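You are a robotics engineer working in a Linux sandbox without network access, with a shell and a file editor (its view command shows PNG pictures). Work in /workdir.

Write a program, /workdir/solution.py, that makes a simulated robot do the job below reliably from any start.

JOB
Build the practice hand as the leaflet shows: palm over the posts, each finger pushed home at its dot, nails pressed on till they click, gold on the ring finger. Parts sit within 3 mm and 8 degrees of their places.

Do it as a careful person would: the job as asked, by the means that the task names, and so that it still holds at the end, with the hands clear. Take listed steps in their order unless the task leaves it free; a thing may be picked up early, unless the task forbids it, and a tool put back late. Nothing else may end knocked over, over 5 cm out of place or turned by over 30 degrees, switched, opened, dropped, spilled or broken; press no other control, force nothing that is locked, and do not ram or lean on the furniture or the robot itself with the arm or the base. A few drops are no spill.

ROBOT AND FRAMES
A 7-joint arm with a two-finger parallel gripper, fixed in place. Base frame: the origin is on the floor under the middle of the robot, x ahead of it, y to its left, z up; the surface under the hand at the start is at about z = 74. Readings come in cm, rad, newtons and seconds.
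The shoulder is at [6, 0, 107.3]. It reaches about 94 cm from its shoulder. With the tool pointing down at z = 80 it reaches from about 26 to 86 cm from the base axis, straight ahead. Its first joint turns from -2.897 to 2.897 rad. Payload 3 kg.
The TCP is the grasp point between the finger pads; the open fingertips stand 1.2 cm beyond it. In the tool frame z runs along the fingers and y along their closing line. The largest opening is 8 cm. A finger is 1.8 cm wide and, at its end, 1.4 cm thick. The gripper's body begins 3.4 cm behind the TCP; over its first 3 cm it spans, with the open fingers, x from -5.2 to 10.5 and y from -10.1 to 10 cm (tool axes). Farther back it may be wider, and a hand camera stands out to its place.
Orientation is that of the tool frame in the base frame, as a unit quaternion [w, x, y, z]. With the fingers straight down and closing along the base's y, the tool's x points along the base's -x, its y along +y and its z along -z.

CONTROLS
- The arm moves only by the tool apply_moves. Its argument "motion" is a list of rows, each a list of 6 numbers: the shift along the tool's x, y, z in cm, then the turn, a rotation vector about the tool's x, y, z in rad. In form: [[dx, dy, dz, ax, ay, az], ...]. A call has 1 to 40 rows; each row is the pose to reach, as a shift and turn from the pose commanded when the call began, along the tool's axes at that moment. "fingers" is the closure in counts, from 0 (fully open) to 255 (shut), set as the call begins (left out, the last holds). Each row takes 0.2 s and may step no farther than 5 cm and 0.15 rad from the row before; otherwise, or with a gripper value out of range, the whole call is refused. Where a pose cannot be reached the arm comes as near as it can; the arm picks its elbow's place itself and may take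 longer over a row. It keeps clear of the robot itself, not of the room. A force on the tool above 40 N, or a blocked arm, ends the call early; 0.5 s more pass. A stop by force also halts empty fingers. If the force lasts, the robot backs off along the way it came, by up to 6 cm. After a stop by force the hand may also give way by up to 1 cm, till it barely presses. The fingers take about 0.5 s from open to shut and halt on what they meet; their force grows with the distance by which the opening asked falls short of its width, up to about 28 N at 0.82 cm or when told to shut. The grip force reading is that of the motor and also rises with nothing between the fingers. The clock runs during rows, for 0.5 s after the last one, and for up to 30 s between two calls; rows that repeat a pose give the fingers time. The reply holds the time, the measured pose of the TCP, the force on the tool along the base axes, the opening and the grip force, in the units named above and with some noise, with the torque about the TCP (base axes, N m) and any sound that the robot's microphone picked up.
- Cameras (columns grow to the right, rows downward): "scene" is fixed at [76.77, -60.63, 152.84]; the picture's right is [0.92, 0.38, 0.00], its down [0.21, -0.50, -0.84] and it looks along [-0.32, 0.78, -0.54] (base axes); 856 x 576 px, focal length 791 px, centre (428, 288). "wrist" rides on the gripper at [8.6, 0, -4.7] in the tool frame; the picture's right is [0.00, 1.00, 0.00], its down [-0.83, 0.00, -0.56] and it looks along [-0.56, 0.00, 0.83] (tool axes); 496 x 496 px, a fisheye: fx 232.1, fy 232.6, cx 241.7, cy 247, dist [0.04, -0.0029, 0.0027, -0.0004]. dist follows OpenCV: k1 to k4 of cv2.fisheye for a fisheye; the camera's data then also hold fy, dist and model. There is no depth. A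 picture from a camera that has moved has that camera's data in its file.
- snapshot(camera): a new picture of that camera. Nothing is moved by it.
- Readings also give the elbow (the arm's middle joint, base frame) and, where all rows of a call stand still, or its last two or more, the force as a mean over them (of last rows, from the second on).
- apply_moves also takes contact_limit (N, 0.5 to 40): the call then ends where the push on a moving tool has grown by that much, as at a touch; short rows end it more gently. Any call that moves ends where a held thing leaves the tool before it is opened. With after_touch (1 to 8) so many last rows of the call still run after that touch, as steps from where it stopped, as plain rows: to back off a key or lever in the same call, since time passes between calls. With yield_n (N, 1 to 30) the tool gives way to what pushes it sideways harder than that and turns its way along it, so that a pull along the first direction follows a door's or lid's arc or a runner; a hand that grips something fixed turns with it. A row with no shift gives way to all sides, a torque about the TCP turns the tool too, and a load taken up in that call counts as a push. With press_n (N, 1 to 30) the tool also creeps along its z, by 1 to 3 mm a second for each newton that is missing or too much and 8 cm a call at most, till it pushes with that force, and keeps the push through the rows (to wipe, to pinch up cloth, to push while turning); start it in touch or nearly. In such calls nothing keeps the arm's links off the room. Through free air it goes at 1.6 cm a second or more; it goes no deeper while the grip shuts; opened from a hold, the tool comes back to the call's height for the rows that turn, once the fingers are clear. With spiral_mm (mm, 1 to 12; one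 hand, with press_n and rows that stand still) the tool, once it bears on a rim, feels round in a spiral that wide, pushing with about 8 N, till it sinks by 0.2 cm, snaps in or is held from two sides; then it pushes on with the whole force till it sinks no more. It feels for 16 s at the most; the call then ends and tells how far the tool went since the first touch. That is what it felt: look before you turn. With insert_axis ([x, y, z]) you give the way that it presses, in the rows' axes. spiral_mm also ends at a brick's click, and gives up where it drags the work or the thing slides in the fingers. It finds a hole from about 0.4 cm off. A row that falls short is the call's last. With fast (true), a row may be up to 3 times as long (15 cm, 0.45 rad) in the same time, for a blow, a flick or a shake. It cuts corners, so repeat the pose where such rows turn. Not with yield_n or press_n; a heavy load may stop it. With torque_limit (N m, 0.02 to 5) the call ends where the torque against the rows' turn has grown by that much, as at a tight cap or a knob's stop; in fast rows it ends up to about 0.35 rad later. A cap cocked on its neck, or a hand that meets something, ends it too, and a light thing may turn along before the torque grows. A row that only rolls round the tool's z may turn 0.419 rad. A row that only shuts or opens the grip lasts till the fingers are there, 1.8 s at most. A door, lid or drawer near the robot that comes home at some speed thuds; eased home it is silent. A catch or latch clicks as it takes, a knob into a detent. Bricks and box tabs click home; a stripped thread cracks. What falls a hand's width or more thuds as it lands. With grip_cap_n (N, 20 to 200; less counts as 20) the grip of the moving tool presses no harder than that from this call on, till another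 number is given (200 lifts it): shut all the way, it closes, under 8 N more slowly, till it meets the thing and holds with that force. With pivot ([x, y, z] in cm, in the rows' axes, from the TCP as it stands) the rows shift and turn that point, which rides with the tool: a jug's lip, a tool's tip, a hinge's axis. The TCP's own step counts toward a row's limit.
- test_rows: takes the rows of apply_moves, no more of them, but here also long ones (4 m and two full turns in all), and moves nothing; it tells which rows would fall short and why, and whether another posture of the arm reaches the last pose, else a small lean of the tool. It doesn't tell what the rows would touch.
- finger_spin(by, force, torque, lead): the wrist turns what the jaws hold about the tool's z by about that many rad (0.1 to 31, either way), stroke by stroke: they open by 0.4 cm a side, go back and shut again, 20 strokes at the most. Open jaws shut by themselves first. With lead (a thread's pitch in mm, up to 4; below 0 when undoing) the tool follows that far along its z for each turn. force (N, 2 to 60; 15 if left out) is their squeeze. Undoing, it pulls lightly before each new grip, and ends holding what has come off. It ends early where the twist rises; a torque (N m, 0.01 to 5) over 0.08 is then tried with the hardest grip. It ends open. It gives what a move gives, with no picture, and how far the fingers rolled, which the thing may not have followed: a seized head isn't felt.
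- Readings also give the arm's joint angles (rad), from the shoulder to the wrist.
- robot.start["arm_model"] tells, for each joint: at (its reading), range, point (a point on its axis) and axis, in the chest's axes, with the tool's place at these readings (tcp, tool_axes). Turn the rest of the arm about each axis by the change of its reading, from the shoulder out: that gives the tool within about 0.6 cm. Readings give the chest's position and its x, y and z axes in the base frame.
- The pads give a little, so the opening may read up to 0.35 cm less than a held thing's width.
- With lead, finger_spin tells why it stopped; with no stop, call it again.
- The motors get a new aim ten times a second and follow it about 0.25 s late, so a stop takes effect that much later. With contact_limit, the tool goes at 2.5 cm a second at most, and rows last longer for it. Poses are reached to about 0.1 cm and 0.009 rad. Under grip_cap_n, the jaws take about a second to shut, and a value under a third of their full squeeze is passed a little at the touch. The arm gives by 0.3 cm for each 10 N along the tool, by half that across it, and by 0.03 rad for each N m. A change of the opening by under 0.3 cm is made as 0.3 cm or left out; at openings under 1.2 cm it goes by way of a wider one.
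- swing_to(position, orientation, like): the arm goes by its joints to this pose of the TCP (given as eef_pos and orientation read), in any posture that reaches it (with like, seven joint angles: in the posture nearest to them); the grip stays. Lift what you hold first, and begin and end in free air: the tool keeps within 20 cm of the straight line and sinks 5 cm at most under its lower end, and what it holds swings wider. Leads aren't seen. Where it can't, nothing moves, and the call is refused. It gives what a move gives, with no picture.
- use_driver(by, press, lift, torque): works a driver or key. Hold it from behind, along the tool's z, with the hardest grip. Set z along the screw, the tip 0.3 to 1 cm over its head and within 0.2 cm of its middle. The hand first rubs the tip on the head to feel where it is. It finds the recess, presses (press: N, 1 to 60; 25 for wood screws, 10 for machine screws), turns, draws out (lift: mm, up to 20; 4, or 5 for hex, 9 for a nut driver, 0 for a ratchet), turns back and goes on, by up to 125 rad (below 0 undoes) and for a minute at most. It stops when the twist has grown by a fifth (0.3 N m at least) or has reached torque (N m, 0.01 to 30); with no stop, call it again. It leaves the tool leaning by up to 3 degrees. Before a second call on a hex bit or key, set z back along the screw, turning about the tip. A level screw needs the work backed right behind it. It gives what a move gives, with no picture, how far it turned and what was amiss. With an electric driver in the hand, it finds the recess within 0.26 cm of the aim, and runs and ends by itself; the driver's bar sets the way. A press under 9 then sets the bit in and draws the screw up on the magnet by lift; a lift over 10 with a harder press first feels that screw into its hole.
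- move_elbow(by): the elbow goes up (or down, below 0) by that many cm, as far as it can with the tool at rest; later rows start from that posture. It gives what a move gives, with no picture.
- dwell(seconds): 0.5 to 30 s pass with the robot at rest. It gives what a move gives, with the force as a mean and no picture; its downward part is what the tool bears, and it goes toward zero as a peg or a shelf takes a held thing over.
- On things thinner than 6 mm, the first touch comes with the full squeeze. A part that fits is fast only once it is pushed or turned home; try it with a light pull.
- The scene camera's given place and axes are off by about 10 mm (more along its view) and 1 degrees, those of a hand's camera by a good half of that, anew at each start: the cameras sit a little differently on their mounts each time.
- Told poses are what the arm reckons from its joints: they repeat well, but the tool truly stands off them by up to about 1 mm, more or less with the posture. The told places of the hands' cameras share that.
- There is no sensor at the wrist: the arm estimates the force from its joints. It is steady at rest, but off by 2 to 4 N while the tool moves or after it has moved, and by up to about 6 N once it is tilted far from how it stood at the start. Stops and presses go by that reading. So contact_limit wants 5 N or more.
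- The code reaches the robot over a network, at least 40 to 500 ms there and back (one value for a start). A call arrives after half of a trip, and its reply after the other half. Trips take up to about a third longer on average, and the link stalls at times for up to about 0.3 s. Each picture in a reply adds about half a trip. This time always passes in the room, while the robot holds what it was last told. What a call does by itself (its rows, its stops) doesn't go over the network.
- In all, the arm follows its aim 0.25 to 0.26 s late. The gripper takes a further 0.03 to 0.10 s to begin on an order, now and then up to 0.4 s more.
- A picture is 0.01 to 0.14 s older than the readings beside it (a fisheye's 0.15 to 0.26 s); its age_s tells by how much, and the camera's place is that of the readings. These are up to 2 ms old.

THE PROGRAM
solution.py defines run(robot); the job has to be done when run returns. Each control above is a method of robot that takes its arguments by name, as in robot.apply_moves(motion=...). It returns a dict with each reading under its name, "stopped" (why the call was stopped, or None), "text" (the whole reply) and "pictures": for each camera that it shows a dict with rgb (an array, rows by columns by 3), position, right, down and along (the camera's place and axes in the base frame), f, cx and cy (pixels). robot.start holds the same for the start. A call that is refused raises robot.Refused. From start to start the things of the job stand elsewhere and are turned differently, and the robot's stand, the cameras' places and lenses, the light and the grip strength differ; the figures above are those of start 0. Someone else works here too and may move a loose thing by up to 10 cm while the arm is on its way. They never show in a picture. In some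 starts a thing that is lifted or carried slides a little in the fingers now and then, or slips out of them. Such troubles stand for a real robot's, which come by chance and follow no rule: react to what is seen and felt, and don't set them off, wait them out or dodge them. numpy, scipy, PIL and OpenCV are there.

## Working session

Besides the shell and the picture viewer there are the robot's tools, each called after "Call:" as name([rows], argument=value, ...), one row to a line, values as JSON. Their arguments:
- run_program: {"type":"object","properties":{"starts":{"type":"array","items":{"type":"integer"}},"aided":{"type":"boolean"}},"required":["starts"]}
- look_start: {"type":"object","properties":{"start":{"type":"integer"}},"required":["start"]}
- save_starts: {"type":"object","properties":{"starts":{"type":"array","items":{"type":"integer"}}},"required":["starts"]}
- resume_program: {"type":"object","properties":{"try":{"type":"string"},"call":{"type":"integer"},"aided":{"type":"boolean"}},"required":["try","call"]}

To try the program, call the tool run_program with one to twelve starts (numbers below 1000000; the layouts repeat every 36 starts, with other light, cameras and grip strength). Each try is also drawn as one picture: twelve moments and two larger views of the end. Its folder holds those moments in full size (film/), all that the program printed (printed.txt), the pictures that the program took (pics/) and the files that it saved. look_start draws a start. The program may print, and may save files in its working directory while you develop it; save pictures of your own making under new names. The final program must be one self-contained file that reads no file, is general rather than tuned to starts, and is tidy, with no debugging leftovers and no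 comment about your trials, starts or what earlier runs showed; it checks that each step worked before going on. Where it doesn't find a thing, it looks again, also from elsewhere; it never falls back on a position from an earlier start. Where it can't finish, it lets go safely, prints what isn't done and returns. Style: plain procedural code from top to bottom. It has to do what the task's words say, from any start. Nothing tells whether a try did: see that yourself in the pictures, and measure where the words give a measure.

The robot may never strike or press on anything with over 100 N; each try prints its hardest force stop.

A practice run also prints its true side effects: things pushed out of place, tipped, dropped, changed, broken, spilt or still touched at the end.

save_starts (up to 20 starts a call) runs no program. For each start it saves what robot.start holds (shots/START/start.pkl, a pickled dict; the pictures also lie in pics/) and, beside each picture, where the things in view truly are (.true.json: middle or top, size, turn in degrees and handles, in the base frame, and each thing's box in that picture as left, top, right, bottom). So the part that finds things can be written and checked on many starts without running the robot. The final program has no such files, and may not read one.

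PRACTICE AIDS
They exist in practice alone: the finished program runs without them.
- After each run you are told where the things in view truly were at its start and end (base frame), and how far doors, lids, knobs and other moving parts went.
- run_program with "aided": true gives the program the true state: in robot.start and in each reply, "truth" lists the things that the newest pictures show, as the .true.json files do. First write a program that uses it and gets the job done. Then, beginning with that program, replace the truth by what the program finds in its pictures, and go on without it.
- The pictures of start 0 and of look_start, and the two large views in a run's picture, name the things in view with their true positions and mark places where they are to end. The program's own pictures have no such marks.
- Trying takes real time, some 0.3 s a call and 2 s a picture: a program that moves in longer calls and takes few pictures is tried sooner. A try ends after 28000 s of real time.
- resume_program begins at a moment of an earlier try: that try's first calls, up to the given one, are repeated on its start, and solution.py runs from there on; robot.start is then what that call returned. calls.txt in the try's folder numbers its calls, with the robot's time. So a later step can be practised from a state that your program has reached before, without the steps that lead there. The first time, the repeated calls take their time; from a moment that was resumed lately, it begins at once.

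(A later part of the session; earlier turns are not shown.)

```bash
cd /workdir && cat src/p4_setup.py src/p5_handling.py
```

```text
# ---------------------------------------------------------------- looking around

def viewpoint(bot, point, heading, distance, slant=0.1, roll=0.0):
    """A tool pose whose camera sees a point from a distance and a slant, or as nearly so as the arm can."""
    sight = frame(yaw=heading) @ twist([0, 0, 0, roll, 0, 0])
    eye = np.asarray(point) - distance * apply(sight, [np.sin(slant), 0, -np.cos(slant)])
    towards = np.array([np.cos(bearing(bot, point)), np.sin(bearing(bot, point)), 0.0])
    for pull, more_pitch in sorted(lattice(range(-15, 40), range(0, 41, 5)), key=lambda way: abs(way[0]) + way[1] / 6):
        pose = tool_at((0, 0, 0), heading, np.radians(more_pitch) + min(slant - 0.35, 0), roll)
        pose[:3, 3] = eye - pull * towards - pose[:3, :3] @ bot['told_mount'][:3, 3]
        pose = raised(pose, max(0.0, TABLE + 5.5 - apply(pose, GRIPPER)[:, 2].min()))
        seen = apply(inv(pose @ bot['told_mount']), point)
        if seen[2] > np.cos(0.62) * norm(seen) and usable(bot, pose) and spare_reach(bot, pose) > 1.5:
            return pose
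    raise Trouble('there is no place to look from')


def look_at(bot, point, distance, slant=0.1, roll=0.0, heading=None):
    heading = bearing(bot, point) if heading is None else heading
    travel(bot, viewpoint(bot, point, heading, distance, slant, roll), fingers=255 if bot['holding'] else 0)
    return look(bot)


def on_stand(bot, points, margin=0.0):
    return np.all(np.abs(apply(inv(bot['stand']), points)[..., :2]) < np.array(STAND_SIZE[:2]) / 2 + margin, axis=-1)


def surface_under(bot, point):
    return TABLE + (STAND_SIZE[2] if on_stand(bot, point) else BOARD)


def resting_at(bot, name, point):
    """A guess for a part that lies loose at a point."""
    height = TABLE + BOARD + HOLDER_HEIGHT - 0.3 if name in NAILS else surface_under(bot, point)
    return frame(point[0], point[1], height)


def unclaimed(bot, view, parts):
    """Tells which points in a view show neither the leaflet, nor ground that is out of reach, nor one of these parts."""
    eye = camera_of(bot, view)[:3, 3]

    def allowed(points):
        x, y, _ = apply(inv(bot['stand']), points).T
        free = (x < LEAFLET_FOOT + 1) | (y < LEAFLET_ENDS[0]) | (y > LEAFLET_ENDS[1])
        rays = (points - eye) / (points - eye)[:, 2:]
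        for name, pose in parts.items():
            x, y, _ = apply(inv(pose), eye + rays * (apply(pose, model_of(name)['centre'])[2] - eye[2])).T
            if name in NAILS:
                free &= np.hypot((x + 0.6) / 1.8, y / 1.15) > 1
            elif name in FINGERS:
                free &= np.hypot(x - np.clip(x, 0.5 - FINGERS[name]['length'], -0.5), y) > 1.1
            else:
                free &= np.hypot(x + 6.5, y + 0.3) > 4.8
        return free & (norm(points[:, :2] - bot['shoulder'][:2], axis=1) < 100)

    return allowed


def look_alikes(bot, name):
    """The known parts that could be mistaken for this one; the palm has dots like a finger's."""
    kin = NAILS if name in NAILS else ['palm']
    return {other: pose for other, pose in bot['parts'].items() if other != name and other in kin}


def find_part(bot, view, name, guess, within):
    return find(bot, view, model_of(name), guess, within, allowed=unclaimed(bot, view, look_alikes(bot, name)))


def find_rolled(bot, view, name, guess, within):
    """Looks for a finger that lies on its side or back, leaving out the palm and the other fingers."""
    parts = {other: pose for other, pose in bot['parts'].items() if other != name and other not in NAILS}
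    for other in FINGERS:
        pose, score = find_part(bot, view, other, guess, within + 9)
        if other != name and score > 0.5:
            parts[other] = pose
    return find(bot, view, rolled_finger_model(name), guess, within, cell=0.15, allowed=unclaimed(bot, view, parts))


def search(bot, names, near=None):
    """Looks over the table, beginning near a point, until it has a rough pose for each of these parts."""
    places = [(0, -28), (0, 32), (-4, 0), (2, 18), (-18, -20), (-18, 24), (-22, 0), (-6, -46), (-8, 48), (14, -34), (14, 42)]
    spots = [apply(bot['stand'], (x, y, 0)) for x, y in places]
    scores = dict.fromkeys(names, 0.3)
    for name in names:
        bot['parts'].pop(name, None)
    for spot in spots if near is None else [near] + spots:
        wanted = [name for name in names if scores[name] < 0.55]
        if not wanted:
            break
        view = look_at(bot, spot, 22)
        for name in wanted:
            guess = resting_at(bot, name, spot) @ frame(*-np.array(model_of(name)['centre']) * (1, 1, 0))
            pose, score = find_part(bot, view, name, guess, 17)
            if name in FINGERS and score < 0.4:
                pose, score = max((pose, score), find_rolled(bot, view, name, guess, 17), key=lambda found: found[1])
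            print('   search', name, round(score, 2), pp(pose))  #D
            if score > scores[name]:
                scores[name], bot['parts'][name] = score, pose


def crossing(bot, views, model, poses):
    """The pose at the height where two views agree about the middle of a thing."""
    points = [apply(pose, model['centre']) for pose in poses]
    rays = [point - camera_of(bot, view)[:3, 3] for point, view in zip(points, views)]
    slopes = [ray / ray[2] for ray in rays]
    spreading = slopes[0] - slopes[1]
    rise = np.clip((points[1] - points[0]) @ spreading / (spreading @ spreading + 1e-3), -2.5, 2.5)
    turn = wrap(yaw_of(poses[1]) - yaw_of(poses[0]))
    yaw = yaw_of(poses[0]) + 0.5 * (turn if abs(turn) < np.pi / 2 else wrap(turn + np.pi))
    return frame(*0.5 * (points[0] + points[1] + rise * (slopes[0] + slopes[1])), yaw) @ inv(frame(*model['centre']))


def grounded(pose, height=0.0):
    """A pose that is put at a height over the table, a board or the stand, if it is about there."""
    levels = TABLE + height + np.array([0.0, BOARD, STAND_SIZE[2]])
    level = levels[np.argmin(np.abs(levels - pose[2, 3]))]
    return at_height(pose, level) if abs(level - pose[2, 3]) < 0.4 else pose


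def fit_part(bot, views, name, guess):
    """The pose, at any slope, of a part that shows its marks or its outline near a guess in both views, or None."""
    model = model_of(name)
    poses, scores = zip(*(find_part(bot, view, name, guess, 3) for view in views))
    print('   inspect', name, np.round(scores, 2), pp(poses[0]))  #D
    if min(scores) < 0.3:
        return None
    centre, play = frame(*model['centre']), (1, 1, 0.5, 0, 0.2, 0.2) if name in FINGERS else LOOSE
    guesses = [crossing(bot, views, model, poses) @ centre @ frame(yaw=turn) @ inv(centre)
               for turn in ((0, np.pi) if name in NAILS else (0,))]
    pose, share, _ = max((measure(bot, views, model, pose, play, (5, 3, 2, 1.5)) for pose in guesses), key=lambda fit: fit[1])
    print('   loose fit', round(share, 2), pp(pose))  #D
    return pose if share > 0.55 else None


def fit_rolled(bot, views, name, guess):
    """The level pose of a finger that lies on its side or back near a guess in both views, or None."""
    model = rolled_finger_model(name)
    poses, scores = zip(*(find_rolled(bot, view, name, guess, 3) for view in views))
    pose, centre = crossing(bot, views, model, poses), frame(*model['centre'])
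    print('   rolled', name, np.round(scores, 2), pp(pose))  #D
    if min(scores) < 0.45 or not TABLE - 0.6 < pose[2, 3] < TABLE + 4.5:
        return None
    backwards = abs(wrap(yaw_of(pose) - yaw_of(bot['stand']))) > np.pi / 2
    return grounded(pose @ centre @ frame(yaw=np.pi * backwards) @ inv(centre))


def pin_shows(bot, views, name, pose):
    """Whether a nail lies on its back, where its pale pin makes a round gap in its colour in both views."""
    gaps = [-spot(np.float32(likeness(top_view(bot, view, levelled(pose) @ frame(z=0.5), 0.8, 0.05)[0], name.split()[0], 0.05)), 4)
            for view in views]
    print('   pin shows', np.minimum(*gaps)[11:-11, 11:-11].max().round(2))  #D
    return np.minimum(*gaps)[11:-11, 11:-11].max() > 0.4


def inspect(bot, name):
    """Measures a part from two sides, and notes if it lies the wrong way up. Tells whether it is about where it was."""
    model, guess = model_of(name), bot['parts'][name]
    centre = frame(*model['centre'])
    views = [look_at(bot, (guess @ centre)[:3, 3], 17 if name == 'palm' else 13, 0.2, roll) for roll in (-0.3, 0.3)]
    pose = fit_part(bot, views, name, guess)
    upset = name in FINGERS if pose is None else name in NAILS and pin_shows(bot, views, name, pose)
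    if pose is None and upset:
        pose = fit_rolled(bot, views, name, guess)
    if pose is None or not unclaimed(bot, views[0], look_alikes(bot, name))((pose @ centre)[None, :3, 3])[0]:
        return False

    def refit(slope):
        return measure(bot, views, model, levelled(pose @ centre) @ twist([0, 0, 0, 0, -slope, 0]) @ inv(centre), LEVEL, (3, 2, 1.5))[0]

    in_holder = abs(pose[2, 3] - TABLE - BOARD - HOLDER_HEIGHT) < 0.4 and not on_stand(bot, pose[:3, 3])
    if upset:
        pose = levelled(pose @ centre) @ inv(centre)
    elif name in NAILS and not in_holder and abs(pose[2, 0] - NAIL_DROOP) < 0.2:
        pose = grounded(refit(NAIL_DROOP), PIN_LENGTH)
    elif tilt_of(pose) < (0.04 if name == 'palm' else 0.12 if name in FINGERS else 0.2):
        pose = refit(0.0)
    print('   inspected', name, 'UPSET' if upset else '', pp(pose), versus(name, pose))  #D
    bot['parts'][name], bot['views'][name], bot['upset'][name] = pose, views, upset
    return True


def locate(bot, name):
    """Measures a part where it was last known to be, and searches for it if it is not there."""
    near = None
    for _ in range(3):
        if name in bot['parts']:
            if inspect(bot, name):
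                return bot['parts'][name]
            near = apply(bot['parts'][name], model_of(name)['centre'])
        search(bot, [name], near)
    raise Lost('the %s is not to be found' % name)


# ---------------------------------------------------------------- getting ready

def connect(robot):
    """The program's state: the last readings, the arm's measures, the camera's mount and the parts' poses."""
    start, arm = robot.start, robot.start['arm_model']
    shoulder, elbow, wrist = (np.array(arm['point'][k]) for k in (1, 3, 5))
    axis = np.array(arm['tool_axes'][2])
    hand = np.array(arm['tcp']) - wrist
    bot = dict(robot=robot, gains=np.ones(3), clicks=0, parts={}, views={}, upset={}, blocked=[],
               clicks_before=Counter(), attempts=Counter(), holding=None, holders=[],
               shoulder=shoulder + start['chest position'], arm_length=norm(elbow - shoulder) + norm(wrist - elbow),
               hand_length=abs(hand @ axis), wrist_offset=norm(np.cross(hand, axis)))
    take_readings(bot, start)
    bot['told_mount'] = inv(bot['tool']) @ told_pose(start['pictures']['wrist'])
    bot['mount'], bot['aim'] = bot['told_mount'], bot['tool']
    return bot


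def white_balance(bot, view, plane):
    """Makes the table top grey in this view and in all later ones; it is the commonest colour around."""
    colours, seen = top_view(bot, view, plane, 40, 0.5)
    light = colours[seen].mean(1)
    typical = np.median(colours[seen][light > 0.7 * np.percentile(light, 70)], axis=0)
    view['image'] *= typical.mean() / typical
    bot['gains'] = bot['gains'] * typical.mean() / typical


def find_stand(bot):
    """Looks for the stand from high up: where the room's camera is aimed, then farther and farther to both sides."""
    def glance(direction):
        ahead = frame(*bot['shoulder'][:2], 0, direction)
        go(bot, raised(bot['aim'], max(0.0, TABLE + 33 - bot['aim'][2, 3])),
           ahead @ tool_at((42, 0, TABLE + 33), 0), fingers=0)
        view, guess = look(bot), ahead @ frame(58, 0, TABLE + STAND_SIZE[2])
        white_balance(bot, view, guess)
        pose, score = find(bot, view, stand_model(), guess, 45, np.pi / 4, 0.5)
        print('stand', round(score, 2), pp(pose), versus('stand', pose))  #D
        return pose, score

    eye, along = told_pose(bot['robot'].start['pictures']['scene'])[:3, [3, 2]].T
    first = bearing(bot, eye + along * (TABLE - eye[2]) / along[2])
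    for turn in (0, -0.5, 0.5, -1.1, 1.1):
        rough, score = glance(np.clip(first + turn, -1.9, 1.9))
        if score > 0.4:
            pose, score = glance(bearing(bot, rough[:3, 3]))
            if score > 0.55 and norm(pose[:3, 3] - rough[:3, 3]) < 4:
                bot['stand'] = pose
                return
    raise Trouble('the stand is not to be found')


def calibrate(bot):
    """Finds how the camera really sits on the hand, from views of the palm from many sides."""
    search(bot, ['palm'])
    if 'palm' not in bot['parts']:
        raise Trouble('the palm is not to be found')
    model, palm = palm_model(), bot['parts']['palm']
    middle = apply(palm, model['centre'])
    traced = []
    for turn, distance, slant, roll in [(0, 16, 10, 20), (0, 16, 10, -20), (0, 16, -8, 0), (0, 15, 40, 0),
                                        (-60, 16, 20, 0), (0, 22, 30, 0), (60, 16, 20, 0), (120, 17, 20, 0)]:
        view = look_at(bot, middle, distance, np.radians(slant), np.radians(roll), bearing(bot, middle) + np.radians(turn))
        pose, score = find(bot, view, model, palm, 3.5, 0.15)
        pose, share, edges = measure(bot, [view], model, pose, LOOSE, (6, 4, 2.5, 1.5))
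        print('calib', turn, round(score, 2), round(share, 2), pp(pose))  #D
        if score > 0.4 and share > 0.55:
            traced.append(edges)
    if len(traced) < 5:
        raise Trouble('the palm was not seen well enough to calibrate the camera')

    def misfits(values):
        mount, pose = bot['told_mount'] @ twist(values[:6]), palm @ twist(values[6:])
        return [np.concatenate([misfit(edge, inv(edge['view']['tool'] @ mount) @ pose) for edge in edges]) for edges in traced]

    play = [0.5] * 3 + [0.012] * 3 + [2, 2, 1, 0.1, 0.1, 0.2]
    values = solve(lambda values: np.concatenate(misfits(values)), play, 20.0)
    values += solve(lambda more: np.concatenate(misfits(values + more)), play, 1.0)
    print('mount', values[:6].round(4), 'rms', np.round([np.median(np.abs(gaps)) for gaps in misfits(values)], 2))  #D
    if max(np.median(np.abs(gaps)) for gaps in misfits(values)) > 0.8:
        raise Trouble('the views of the palm do not agree')
    bot['mount'], bot['parts']['palm'] = bot['told_mount'] @ twist(values[:6]), palm @ twist(values[6:])


# ---------------------------------------------------------------- taking hold and putting down

def grips_for(name):
    """The ways to hold a part so that it can be put in its place."""
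    for backwards, degrees in lattice((0, 1), range(-39, 16, 3)):
        heading, pitch = np.pi * backwards, np.radians(degrees)
        lean = np.sin(pitch) * (-1 if backwards else 1)
        cost = abs(degrees) / 10 + 2 * backwards
        if name == 'palm':
            if degrees > -30:
                yield Grip(tool_at((-1.2, 0, 2.3), heading, pitch), FULL_OPENING, cost + 3 * backwards)
        elif name in FINGERS:
            length, middle = FINGERS[name]['length'], -0.3 - FINGERS[name]['length'] / 2
            places = [(middle, 0), (2.0 - length, 0), (-1.8, 0), (1.0 - length, -2.6), (-1.0, 2.6)]
            for (x, slide), roll in lattice(places, (0.0, -0.2, 0.2)):
                yield Grip(tips_at((x, 0, 0.35 + 0.8 * abs(lean) + 0.5 * abs(roll)), heading, pitch, roll), FINGERS[name]['width'] + 1.1,
                           cost + 0.5 * abs(x - middle) + 15 * abs(roll) + 2 * abs(slide), slide=slide)
        else:
            for turn in np.radians(np.arange(-30, 31, 5)):
                yield Grip(tips_at((-0.2 + lean, 0, -0.17 + 0.6 * abs(lean)), heading, pitch), 2.8, cost + 7 * abs(turn), turn)


def over_stand_edge(bot, part, pose, opening):
    """Raises a grip on a part that lies beside the stand, as far as needed for the jaws to stay above the stand."""
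    corners = apply(pose, [(x * JAW[0] / 2, y * (opening / 2 + JAW[1]), FINGERTIP) for x, y in lattice((-1, 1), (-1, 1))])
    if part[2, 3] > TABLE + STAND_SIZE[2] - 0.3 or not on_stand(bot, corners, 0.3).any():
        return pose
    return raised(pose, max(0.0, TABLE + STAND_SIZE[2] + 0.05 - corners[:, 2].min()))


def hindrance(bot, name, pose, opening):
    """A cost for bringing the open jaws down at a pose: for what is known to be there, and for having failed there."""
    points = bot['holders'] + [apply(part, (x, 0, 0)) for other, part in bot['parts'].items() if other not in (name, 'palm')
                               for x in (np.linspace(0.7 - FINGERS[other]['length'], -0.7, 8) if other in FINGERS else (0, -1))]
    x, y, _ = np.abs(apply(inv(levelled(pose @ frame(z=FINGERTIP))), points)).T
    overlap = 0.7 + np.minimum(JAW[0] / 2 - x, JAW[1] / 2 - np.abs(y - opening / 2 - JAW[1] / 2))
    return 10 * max(0.0, overlap.max()) + sum(12 * np.exp(-norm((pose - tried)[:2] @ (0, 0, FINGERTIP, 1)))
                                              * np.cos(yaw_of(pose) - yaw_of(tried)) ** 4 for tried in bot['blocked'])


def plan(bot, name, targets, grips=None):
    """The handiest grip that serves both where the part is and at one of the targets, and that target; the first is preferred."""
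    part, best = bot['parts'][name], (np.inf, None, None)
    for grip in sorted(grips or grips_for(name), key=lambda grip: grip.cost):
        start = part @ frame(grip.slide, yaw=grip.turn) @ grip.pose
        if grip.cost > best[0] or not usable(bot, start) or apply(start, GRIPPER[:-2])[:, 2].min() < TABLE + STAND_SIZE[2]:
            continue
        lift = over_stand_edge(bot, part, start, grip.opening)[2, 3] - start[2, 3]
        cost = grip.cost + hindrance(bot, name, start, grip.opening) + lift * (5 if name in FINGERS else 50)
        cost += 0 if lift == 0 else 20 * abs(start[2, 0]) + 20 * abs(start[2, 1])
        for rank, target in enumerate(targets):
            spare = min(spare_reach(bot, start), spare_reach(bot, target @ grip.pose))
            total = cost + 10 * rank + 2 * max(0.0, 2.5 - spare)
            if total < best[0] and usable(bot, target @ grip.pose):
                best = total, grip, target
    if best[1] is None:
        raise Trouble('the %s cannot be reached' % name)
    print('   plan', name, 'cost %.1f own %.1f turn %.0f slide %.1f' % (best[0], best[1].cost, np.degrees(best[1].turn), best[1].slide), pp(best[1].pose), [t is best[2] for t in targets])  #D
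    return best[1:]


def confirm(bot, name):
    """A last look at a part from above its grip. Refines its pose, or reports that it has moved."""
    model, known, view = model_of(name), bot['parts'][name], look(bot)
    pose, share, _ = measure(bot, [view], model, known, LYING, (7, 4, 2.5, 1.5))
    shift = norm(apply(pose, model['centre']) - apply(known, model['centre']))
    print('   confirm', name, round(share, 2), pp(inv(known) @ pose))  #D
    if share < 0.45 or shift > 0.5:
        raise Trouble('the %s is not where it was' % name)
    bot['parts'][name] = measure(bot, bot['views'][name] + [view], model, known, LEVEL, (2.5, 1.5))[0]
    return bot['parts'][name]


def pick(bot, name, grip):
    """Shuts the jaws on a part that has just been located. Gives its pose in the tool's frame."""
    width, hover, slack = (CUFF[1], 5.0, 0.25) if name == 'palm' else (1.5, 2.4, 0.4) if name in FINGERS else (1.25, 2.0, 0.25)
    part = bot['parts'][name]
    travel(bot, raised(part @ frame(yaw=grip.turn) @ grip.pose, hover), fingers=counts(max(grip.opening, 3.0)))
    part = (part if bot['upset'].get(name) else confirm(bot, name)) @ frame(yaw=grip.turn)
    entry, end = (over_stand_edge(bot, part, part @ frame(slide) @ grip.pose, grip.opening) for slide in (grip.slide, 0))
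    go(bot, at_height(entry, bot['aim'][2, 3] - 0.3), step=1.0, fingers=counts(grip.opening))
    if nudge(bot, entry, 8, 0.4) > slack or (grip.slide and nudge(bot, end, 8, 0.3) > slack):
        bot['blocked'].append(entry)
        raise Trouble('the jaws met something on the way down to the %s' % name)
    reached = set_jaws(bot, 0)
    print('   gripped', name, reached, pp(inv(part @ grip.pose) @ bot['tool'] @ TOOL_DOWN))  #D
    if not 0.65 * width < reached < grip.opening - 0.4 or bot['tool'][2, 3] > end[2, 3] + slack + 0.15:
        bot['blocked'].append(entry)
        raise Trouble('the jaws did not get the %s' % name)
    landing = (inv(part) @ bot['tool'])[:3, 3] - grip.pose[:3, 3]
    bot['holding'], bot['blocked'] = name, []
    return inv(frame(landing[0], 0, landing[2]) @ grip.pose)


def carry(bot, name, held, pose):
    """Brings the part in the jaws to a pose, no higher than the hand calls for, and makes sure that it came along."""
    width, end = bot['reply']['width'], pose @ inv(held)
    posts = apply(bot['stand'], POSTS_ON_STAND + (0,))
    past_posts = name == 'palm' or min(norm(passed[:2, 3] - posts[:2]) for passed in path(bot, bot['aim'], end, 1.0)) < 8.5
    underside = posts[2] + 0.6 + (POST_HEIGHT if past_posts else PALM_HEIGHT)
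    height = underside + (PIN_LENGTH if name in NAILS else 0) + end[2, 3] - pose[2, 3]
    try:
        travel(bot, end, step=2.5, height=height)
    finally:
        bot['parts'][name] = at_height(bot['tool'] @ held, resting_at(bot, name, bot['tool'][:3, 3])[2, 3])
    if bot['reply']['width'] < 0.6 * width:
        raise Trouble('the %s slipped out of the jaws' % name)


def palm_in_hand(bot, view, held):
    """Measures how the palm sits in the jaws now."""
    pose = measure(bot, [view], held_palm_model(), view['tool'] @ held, SLIDING, (20, 16, 12, 8, 5))[0]
    pose, share, _ = measure(bot, [view], held_palm_model(), pose, LOOSE)
    print('   in hand palm', round(share, 2), pp(inv(view['tool'] @ held) @ pose))  #D
    return inv(view['tool']) @ pose if share > 0.5 else held


def let_go(bot, clearance=0.8):
    """Opens the jaws just enough and lifts them clear."""
    bot['holding'] = None
    set_jaws(bot, bot['reply']['width'] + clearance)
    move(bot, raised(bot['tool'], 3.0), step=1.0)


def set_down(bot, name, held, pose):
    """Lowers the part from above a pose until it rests, and lets go. Gives False if something is in the way."""
    if nudge(bot, raised(pose, 0.45) @ inv(held), 6, 0.25) > 0.25:
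        go(bot, raised(bot['tool'], 1.0), step=0.5)
        return False
    if nudge(bot, raised(pose, -0.3) @ inv(held), 5, 0.08) < 0.05 and not bot['reply']['stopped']:
        nudge(bot, at_height(pose, TABLE - 0.2) @ inv(held), 5, 0.1)
    rest = levelled(bot['tool'] @ held)
    bot['parts'][name] = at_height(rest, pose[2, 3]) if abs(rest[2, 3] - pose[2, 3]) < 0.5 else rest
    print('   set down', name, pp(inv(pose) @ bot['tool'] @ held))  #D
    let_go(bot)
    return True


def put(bot, name, held, *places):
    """Sets the part in the jaws down at the first of these places that is free. Tells whether that was the very first."""
    for place in places:
        carry(bot, name, held, raised(place, POST_HEIGHT + 1.0 if name == 'palm' else 2.2))
        if set_down(bot, name, held, place):
            return place is places[0]
    raise Trouble('there is no free place for the %s' % name)


def get_clear(bot):
    """After any trouble: puts down what the jaws still hold, where they are, and lifts them."""
    bot['aim'] = bot['tool']
    if bot['holding'] and bot['reply']['width'] > 0.6:
        nudge(bot, at_height(bot['tool'], TABLE + FINGERTIP), 5, 0.15)
    bot['holding'] = None
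    if bot['reply']['grasp_force'] > 5:
        set_jaws(bot, bot['reply']['width'] + 0.8)
    move(bot, raised(bot['tool'], max(1.0, TRAVEL_HEIGHT + 1 - bot['tool'][2, 3])), step=1.5)


def insist(bot, step, *arguments, tries=6):
    """Repeats a step until it tells that its work is done."""
    reason = 'it did not stay in place'
    for _ in range(tries):
        try:
            lift_elbow(bot)
            if step(bot, *arguments) is not False:
                return
        except Trouble as trouble:
            reason = str(trouble)
            get_clear(bot)
            if isinstance(trouble, Lost):
                break
            print('Trying again:', reason)
    raise Trouble(reason)
```

```bash
cd /workdir && cat src/p7_steps.py; ls runs | tail -8; ls runs/034_start36
```

```text
# ---------------------------------------------------------------- the steps; each gives True once it sees its work done

def locate_posts(bot):
    """Where the palm belongs, from three views of the posts."""
    model = posts_model()
    for _ in range(2):
        guess = bot['stand'] @ frame(*POSTS_ON_STAND)
        views = []
        for x, y in ((-1, -5), (-1, 5), (-2, 0)):
            travel(bot, guess @ tool_at((x, y, 7), 0), fingers=0)
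            views.append(look(bot))
        pose, score = find(bot, views[0], model, guess, 2.5, 0.12)
        pose, share, _ = measure(bot, views, model, pose, LYING, (8, 5, 3, 2))
        print('posts', round(score, 2), round(share, 2), pp(pose), versus('stand', pose @ inv(frame(*POSTS_ON_STAND))))  #D
        if score > 0.25 and share > 0.5:
            bot['stand'] = pose @ inv(frame(*POSTS_ON_STAND))
            return pose
        find_stand(bot)
    raise Trouble('the posts are not to be found')


def mount_palm(bot):
    palm = locate(bot, 'palm')
    stand, score = find(bot, bot['views']['palm'][0], stand_model(), bot['stand'], 2, 0.15, 0.25)
    along, across, above, turn = offset(palm, stand @ frame(*POSTS_ON_STAND))
    print('   stand by palm', round(score, 2), pp(inv(bot['stand']) @ stand))  #D
    if score > 0.35 and np.hypot(along, across) < 2.2 and abs(above) < 0.25 and abs(turn) < 0.15 and tilt_of(palm) < 0.04:
        return True
    posts = locate_posts(bot)
    grip, target = plan(bot, 'palm', [posts, posts @ frame(-9.0)])
    held = pick(bot, 'palm', grip)
    if target is not posts:
        put(bot, 'palm', held, target, palm)
        return False
    carry(bot, 'palm', held, raised(posts, POST_HEIGHT + 1.0))
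    for x, y in ((0, 0), (0, 0), (0.25, 0), (-0.25, 0), (0, 0.25), (0, -0.25)):
        held = palm_in_hand(bot, look(bot), held)
        place = posts @ frame(x, y)
        go(bot, raised(place, POST_HEIGHT + 0.4) @ inv(held), step=0.5)
        if nudge(bot, raised(place, 1.0) @ inv(held), 8, 0.15) < 0.4 and set_down(bot, 'palm', held, place):
            return False
        go(bot, raised(place, POST_HEIGHT + 1.0) @ inv(held), step=0.5)
    put(bot, 'palm', held, palm)
    raise Trouble('the palm does not go over the posts')


def follow_hand(bot):
    """Finds the palm anew, and takes the stand and all that is on it to have moved along."""
    riders = {name: inv(bot['parts']['palm']) @ pose for name, pose in bot['parts'].items() if on_stand(bot, pose[:3, 3])}
    palm = levelled(locate(bot, 'palm'))
    bot['parts'].update({name: palm @ pose for name, pose in riders.items()})
    bot['stand'] = at_height(palm, TABLE + STAND_SIZE[2]) @ inv(frame(*POSTS_ON_STAND))


def see_palm(bot, views):
    """Measures the palm on its posts again. Tells whether it is still about where it was."""
    pose, score = find(bot, views[0], palm_model(), bot['parts']['palm'], 1.5, 0.1)
    pose, share, _ = measure(bot, views, palm_model(), pose, LEVEL)
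    print('   hand', round(score, 2), round(share, 2), pp(pose), versus('palm', pose))  #D
    if score < 0.2 or share < 0.5:
        return False
    bot['parts']['palm'] = pose
    return True


def survey_hand(bot, name, guess):
    """Measures the palm, and a finger that should be near a pose in the palm's frame. Tells whether it is there."""
    for _ in range(2):
        palm = bot['parts']['palm']
        middle = apply(palm @ guess, (-0.35 * FINGERS[name]['length'], 0, 1.5))
        views = [look_at(bot, middle, 12, 0.15, roll, yaw_of(palm @ seat_of(name))) for roll in (-0.25, 0.25)]
        if see_palm(bot, views):
            break
        follow_hand(bot)
    pose, score = find(bot, views[0], finger_model(name), bot['parts']['palm'] @ guess, 2.0, 0.3)
    pose, share, _ = measure(bot, views, finger_model(name), pose, LEVEL)
    print('   finger', name, round(score, 2), round(share, 2), pp(inv(bot['parts']['palm'] @ seat_of(name)) @ pose))  #D
    if score < 0.3 or share < 0.5:
        return False
    bot['parts'][name], bot['views'][name], bot['upset'][name] = pose, views, False
    return True


def is_home(bot, name):
    along, across, above, turn = offset(bot['parts'][name], bot['parts']['palm'] @ seat_of(name))
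    return abs(along) < 0.13 and abs(across) < 0.2 and abs(above) < 0.25 and abs(turn) < 0.075


def before_peg(bot, name):
    """Whether a finger lies lined up in front of its peg, or part of the way on it."""
    along, across, above, turn = offset(bot['parts'][name], bot['parts']['palm'] @ seat_of(name))
    return -4.5 < along < 0.4 and abs(across) < 0.8 and abs(above) < 0.3 and abs(turn) < 0.2


def push_home(bot, name):
    """Takes a finger near its tip, where the jaws clear its neighbours, and slides it onto its peg."""
    seat = bot['parts']['palm'] @ seat_of(name)
    along = offset(bot['parts'][name], seat)[0]
    held = pick(bot, name, Grip(tips_at((0.9 - FINGERS[name]['length'], 0, 0.25), 0), FINGERS[name]['width'] + 0.6))
    seat = at_height(seat, (bot['tool'] @ held)[2, 3])
    if along < -PEG_LENGTH - 0.1:
        go(bot, seat @ frame(-PEG_LENGTH - 0.4, 0, 0.03) @ inv(held), step=0.4)
    short = nudge(bot, seat @ frame(0.15, 0, 0.03) @ inv(held), 6, 0.1)
    print('   pushed', name, round(short, 2), pp(inv(seat) @ bot['tool'] @ held), bot['reply']['force'])  #D
    if short > 0.6:
        go(bot, seat @ frame(-PEG_LENGTH - 1.0, 0, 0.03) @ inv(held), step=0.3)
    bot['parts'][name] = levelled(bot['tool'] @ held)
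    bot['aim'] = bot['tool']
    let_go(bot, 0.5)


def mount_finger(bot, name):
    if name in bot['parts'] and before_peg(bot, name):
        if survey_hand(bot, name, inv(bot['parts']['palm']) @ bot['parts'][name]):
            if is_home(bot, name):
                return True
            if before_peg(bot, name):
                push_home(bot, name)
                return False
    origin = locate(bot, name)
    if bot['upset'][name]:
        follow_hand(bot)
        roll_over(bot, name)
        return False
    targets = [bot['parts']['palm'] @ seat_of(name) @ frame(-PEG_LENGTH - 1.5),
               bot['stand'] @ frame(-2.5, -8.5), bot['stand'] @ frame(-2.5, -9.5, 0, -0.4)]
    grip, target = plan(bot, name, targets)
    if not put(bot, name, pick(bot, name, grip), target, origin):
        follow_hand(bot)
    return False


def bed_on_hand(bot, name):
    """Where a nail belongs when its finger is home and straight."""
    finger = NAILS[name]
    return at_height(bot['parts']['palm'] @ seat_of(finger), bot['parts'][finger][2, 3]) @ bed_of(finger)


def nail_on(bot, name):
    """Measures a nail on its fingertip. Tells whether it is there."""
    model = model_of(name)
    for _ in range(2):
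        bed = bed_on_hand(bot, name)
        views = [look_at(bot, apply(bed, (0.4, 0, 0.2)), 11, 0.15, roll, yaw_of(bed)) for roll in (-0.3, 0.3)]
        if see_palm(bot, views):
            break
        follow_hand(bot)
    pose, score = find(bot, views[0], model, bed, 0.8, 0.6)
    pose, share, _ = measure(bot, views, model, pose, LEVEL)
    print('   nail on', name, round(score, 2), round(share, 2), pp(inv(bed_on_hand(bot, name)) @ pose))  #D
    if score < 0.3 or share < 0.5 or pin_shows(bot, views, name, pose):
        return False
    bot['parts'][name], bot['views'][name], bot['upset'][name] = pose, views, False
    return True


def twist_on_finger(bot, name):
    """By how much a nail is turned on its finger, which may itself be swung a little on its peg."""
    _, across, _, turn = offset(bot['parts'][name], bed_on_hand(bot, name))
    return turn - across / bed_of(NAILS[name])[0, 3]


def straighten(bot, name, clicked):
    """Takes a nail on its fingertip and brings it, and the finger with it, into line. A clicked nail no longer turns."""
    turn = twist_on_finger(bot, name)
    held = pick(bot, name, Grip(tips_at((-0.2, 0, -0.1), 0), 2.2 + abs(turn), turn=0.0 if clicked else -turn))
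    bed = at_height(bed_on_hand(bot, name), (bot['tool'] @ held)[2, 3])
    nudge(bot, bed @ frame(yaw=turn if clicked else 0.0) @ inv(held), 8, 0.1)
    let_go(bot, 0.6)


def press(bot, name):
    """Presses a nail that sits in its hole with the shut jaws until it clicks."""
    over = at_height(levelled(bot['parts'][name]), bed_on_hand(bot, name)[2, 3])
    over = over @ tips_at((-0.1, 0, NAIL_SECTIONS[4][2]), 0)
    travel(bot, raised(over, 1.5), fingers=255)
    go(bot, raised(over, 0.55), step=0.4)
    feel(bot, raised(over, -1.6), 33)
    go(bot, raised(bot['aim'], 1.0), step=0.3)
    go(bot, raised(over, 2.5), step=0.5)


def hover_over_hole(bot, name, held):
    """Carries a nail over the hole of its finger, and gives its place there as seen from close by."""
    finger = NAILS[name]
    hole = dict(centre=(0, 0, 0), patches=[dict(kind='hole', points=circle(0, 0, 0, 0.19), whole=True)])
    for _ in range(2):
        bed = at_height(frame(*(bot['parts'][finger] @ bed_of(finger))[:3, 3], yaw_of(bed_on_hand(bot, name))),
                        bed_on_hand(bot, name)[2, 3])
        heading = yaw_of(bed @ inv(held))
        carry(bot, name, held, frame(1.5 * np.cos(heading), 1.5 * np.sin(heading), 2.8) @ bed)
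        seen, share, _ = measure(bot, [look(bot)], hole, bed, (1, 1, 0, 0, 0, 0))
        print('   hole', round(share, 2), pp(inv(bed) @ seen))  #D
        if share > 0.5 and norm(seen[:2, 3] - bed[:2, 3]) < 0.35:
            return frame(*0.5 * (seen[:3, 3] - bed[:3, 3])) @ bed
        survey_hand(bot, finger, seat_of(finger))
    return bed


def seat_pin(bot, name, held, bed):
    """Lowers a nail till its pin is in the hole, trying around the aim if it meets the rim. Tells whether it got in."""
    ring = [(radius * np.cos(angle), radius * np.sin(angle)) for radius, count in ((0.17, 6), (0.34, 10))
            for angle in 2 * np.pi * np.arange(count) / count]
    go(bot, raised(bed, 2.0) @ inv(held), step=0.8)
    rims = []
    for x, y in [(0, 0)] + ring + [(0, 0)]:
        place = bed @ frame(x, y)
        go(bot, raised(place, PIN_LENGTH + 0.3) @ inv(held), step=0.3)
        feel(bot, place @ inv(held), 4)
        height = offset(bot['tool'] @ held, bed)[2]
        print('   pin', round(x, 2), round(y, 2), pp(inv(bed) @ bot['tool'] @ held))  #D
        if height < (max(rims) - 0.25 if rims else PIN_LENGTH - 0.08):
            return True
        rims.append(height)
        go(bot, raised(place, PIN_LENGTH + 0.3) @ inv(held), step=0.3)
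    return False


def fasten_nail(bot, name):
    """Straightens or presses a nail that sits in its hole. Tells whether neither is needed any more."""
    along, across, above, _ = offset(bot['parts'][name], bed_on_hand(bot, name))
    attempts, clicked = bot['attempts'], bot['clicks'] > bot['clicks_before'][name]
    crooked = along < -0.17 or abs(across) > 0.15 or (abs(twist_on_finger(bot, name)) > 0.06 and not clicked)
    if crooked and attempts['straighten', name, clicked] < 3:
        attempts['straighten', name, clicked] += 1
        straighten(bot, name, clicked)
    elif clicked or (attempts['press', name] >= 2 and above < NAIL_PROUD):
        return True
    else:
        attempts['press', name] += 1
        press(bot, name)
    return False


def mount_nail(bot, name):
    if name in bot['parts'] and norm(offset(bot['parts'][name], bed_on_hand(bot, name))[:2]) < 1.0 and nail_on(bot, name):
        return fasten_nail(bot, name)
    if not mount_finger(bot, NAILS[name]):
        return False
    tilt = tilt_of(locate(bot, name))
    if bot['upset'][name] or tilt > (0.1 if bot['blocked'] else 0.45):
        set_nail_right(bot, name)
        return False
    grip, _ = plan(bot, name, [bed_on_hand(bot, name)])
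    held = pick(bot, name, grip)
    if bot['reply']['width'] > 1.38 + abs(grip.turn):
        bot['blocked'].append(bot['tool'])
        raise Trouble('the jaws hold more than the %s' % name)
    bot['clicks_before'][name] = bot['clicks']
    go(bot, raised(bot['aim'], PIN_LENGTH + 0.3), step=0.3)
    bed = hover_over_hole(bot, name, held)
    if not seat_pin(bot, name, held, bed):
        put(bot, name, held, at_height(frame(*bot['bench'][:3, 3], yaw_of(bed)), TABLE + BOARD + PIN_LENGTH))
        raise Trouble('the pin of the %s does not find its hole' % name)
    bot['parts'][name] = at_height(bed_on_hand(bot, name), (bot['tool'] @ held)[2, 3])
    across = offset(bot['parts'][name], bed)[1]
    go(bot, frame(*across * bed[:3, 1]) @ bot['tool'], step=0.1)
    let_go(bot, 0.6)
    return False


def take_stock(bot):
    """Finds the small parts roughly. The farthest red nail goes to the little finger, whose grip suits a long reach."""
    search(bot, list(NAILS))
    if not all(name in bot['parts'] for name in NAILS):
        raise Trouble('some nails are not to be found')
    reds = [name for name in NAILS if name.startswith('red')]
    bot['parts'].update(zip(reds, sorted((bot['parts'][name] for name in reds), key=lambda pose: norm(pose[:2, 3] - bot['shoulder'][:2]))))
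    bot['holders'] = [apply(bot['parts'][name], (-0.6, 0, 0)) + 0.6 * bot['stand'][:3, 0] for name in NAILS]
    bot['bench'] = find_bench(bot)
    search(bot, list(FINGERS), apply(bot['stand'], (0, 32, 0)))


def run(robot):
    robot = Spy(robot)  #D
    bot = connect(robot)
    steps = [('the palm', mount_palm, ())]
    steps += [('the %s finger' % name, mount_finger, (name,)) for name in FINGERS]
    steps += [('the nail of the %s finger' % finger, mount_nail, (name,)) for name, finger in NAILS.items()]
    steps += [('the last check of the %s finger' % finger, mount_nail, (name,)) for name, finger in NAILS.items()]
    try:
        insist(bot, find_stand, tries=2)
        insist(bot, calibrate, tries=3)
        insist(bot, take_stock, tries=2)
        while steps:
            print('=====', steps[0][0], robot.n, bot['reply']['time'])  #D
            keep(bot, robot.n)  #D
            insist(bot, steps[0][1], *steps[0][2], tries=24)
            steps.pop(0)
    except Trouble as trouble:
        print('Stopped because %s. Not done: %s.' % (trouble, ', '.join(step[0] for step in steps)))
    else:
        print('The hand is built.')
    move(bot, at_height(bot['aim'], TABLE + 20), fingers=0)
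    summary(robot, bot)  #D
029_start36
029_start56
029_start61
030_start36
031_start36
032_start36
033_start36
034_start36
calls.txt
film
film.png
log.txt
pics
printed.txt
solution.py
```

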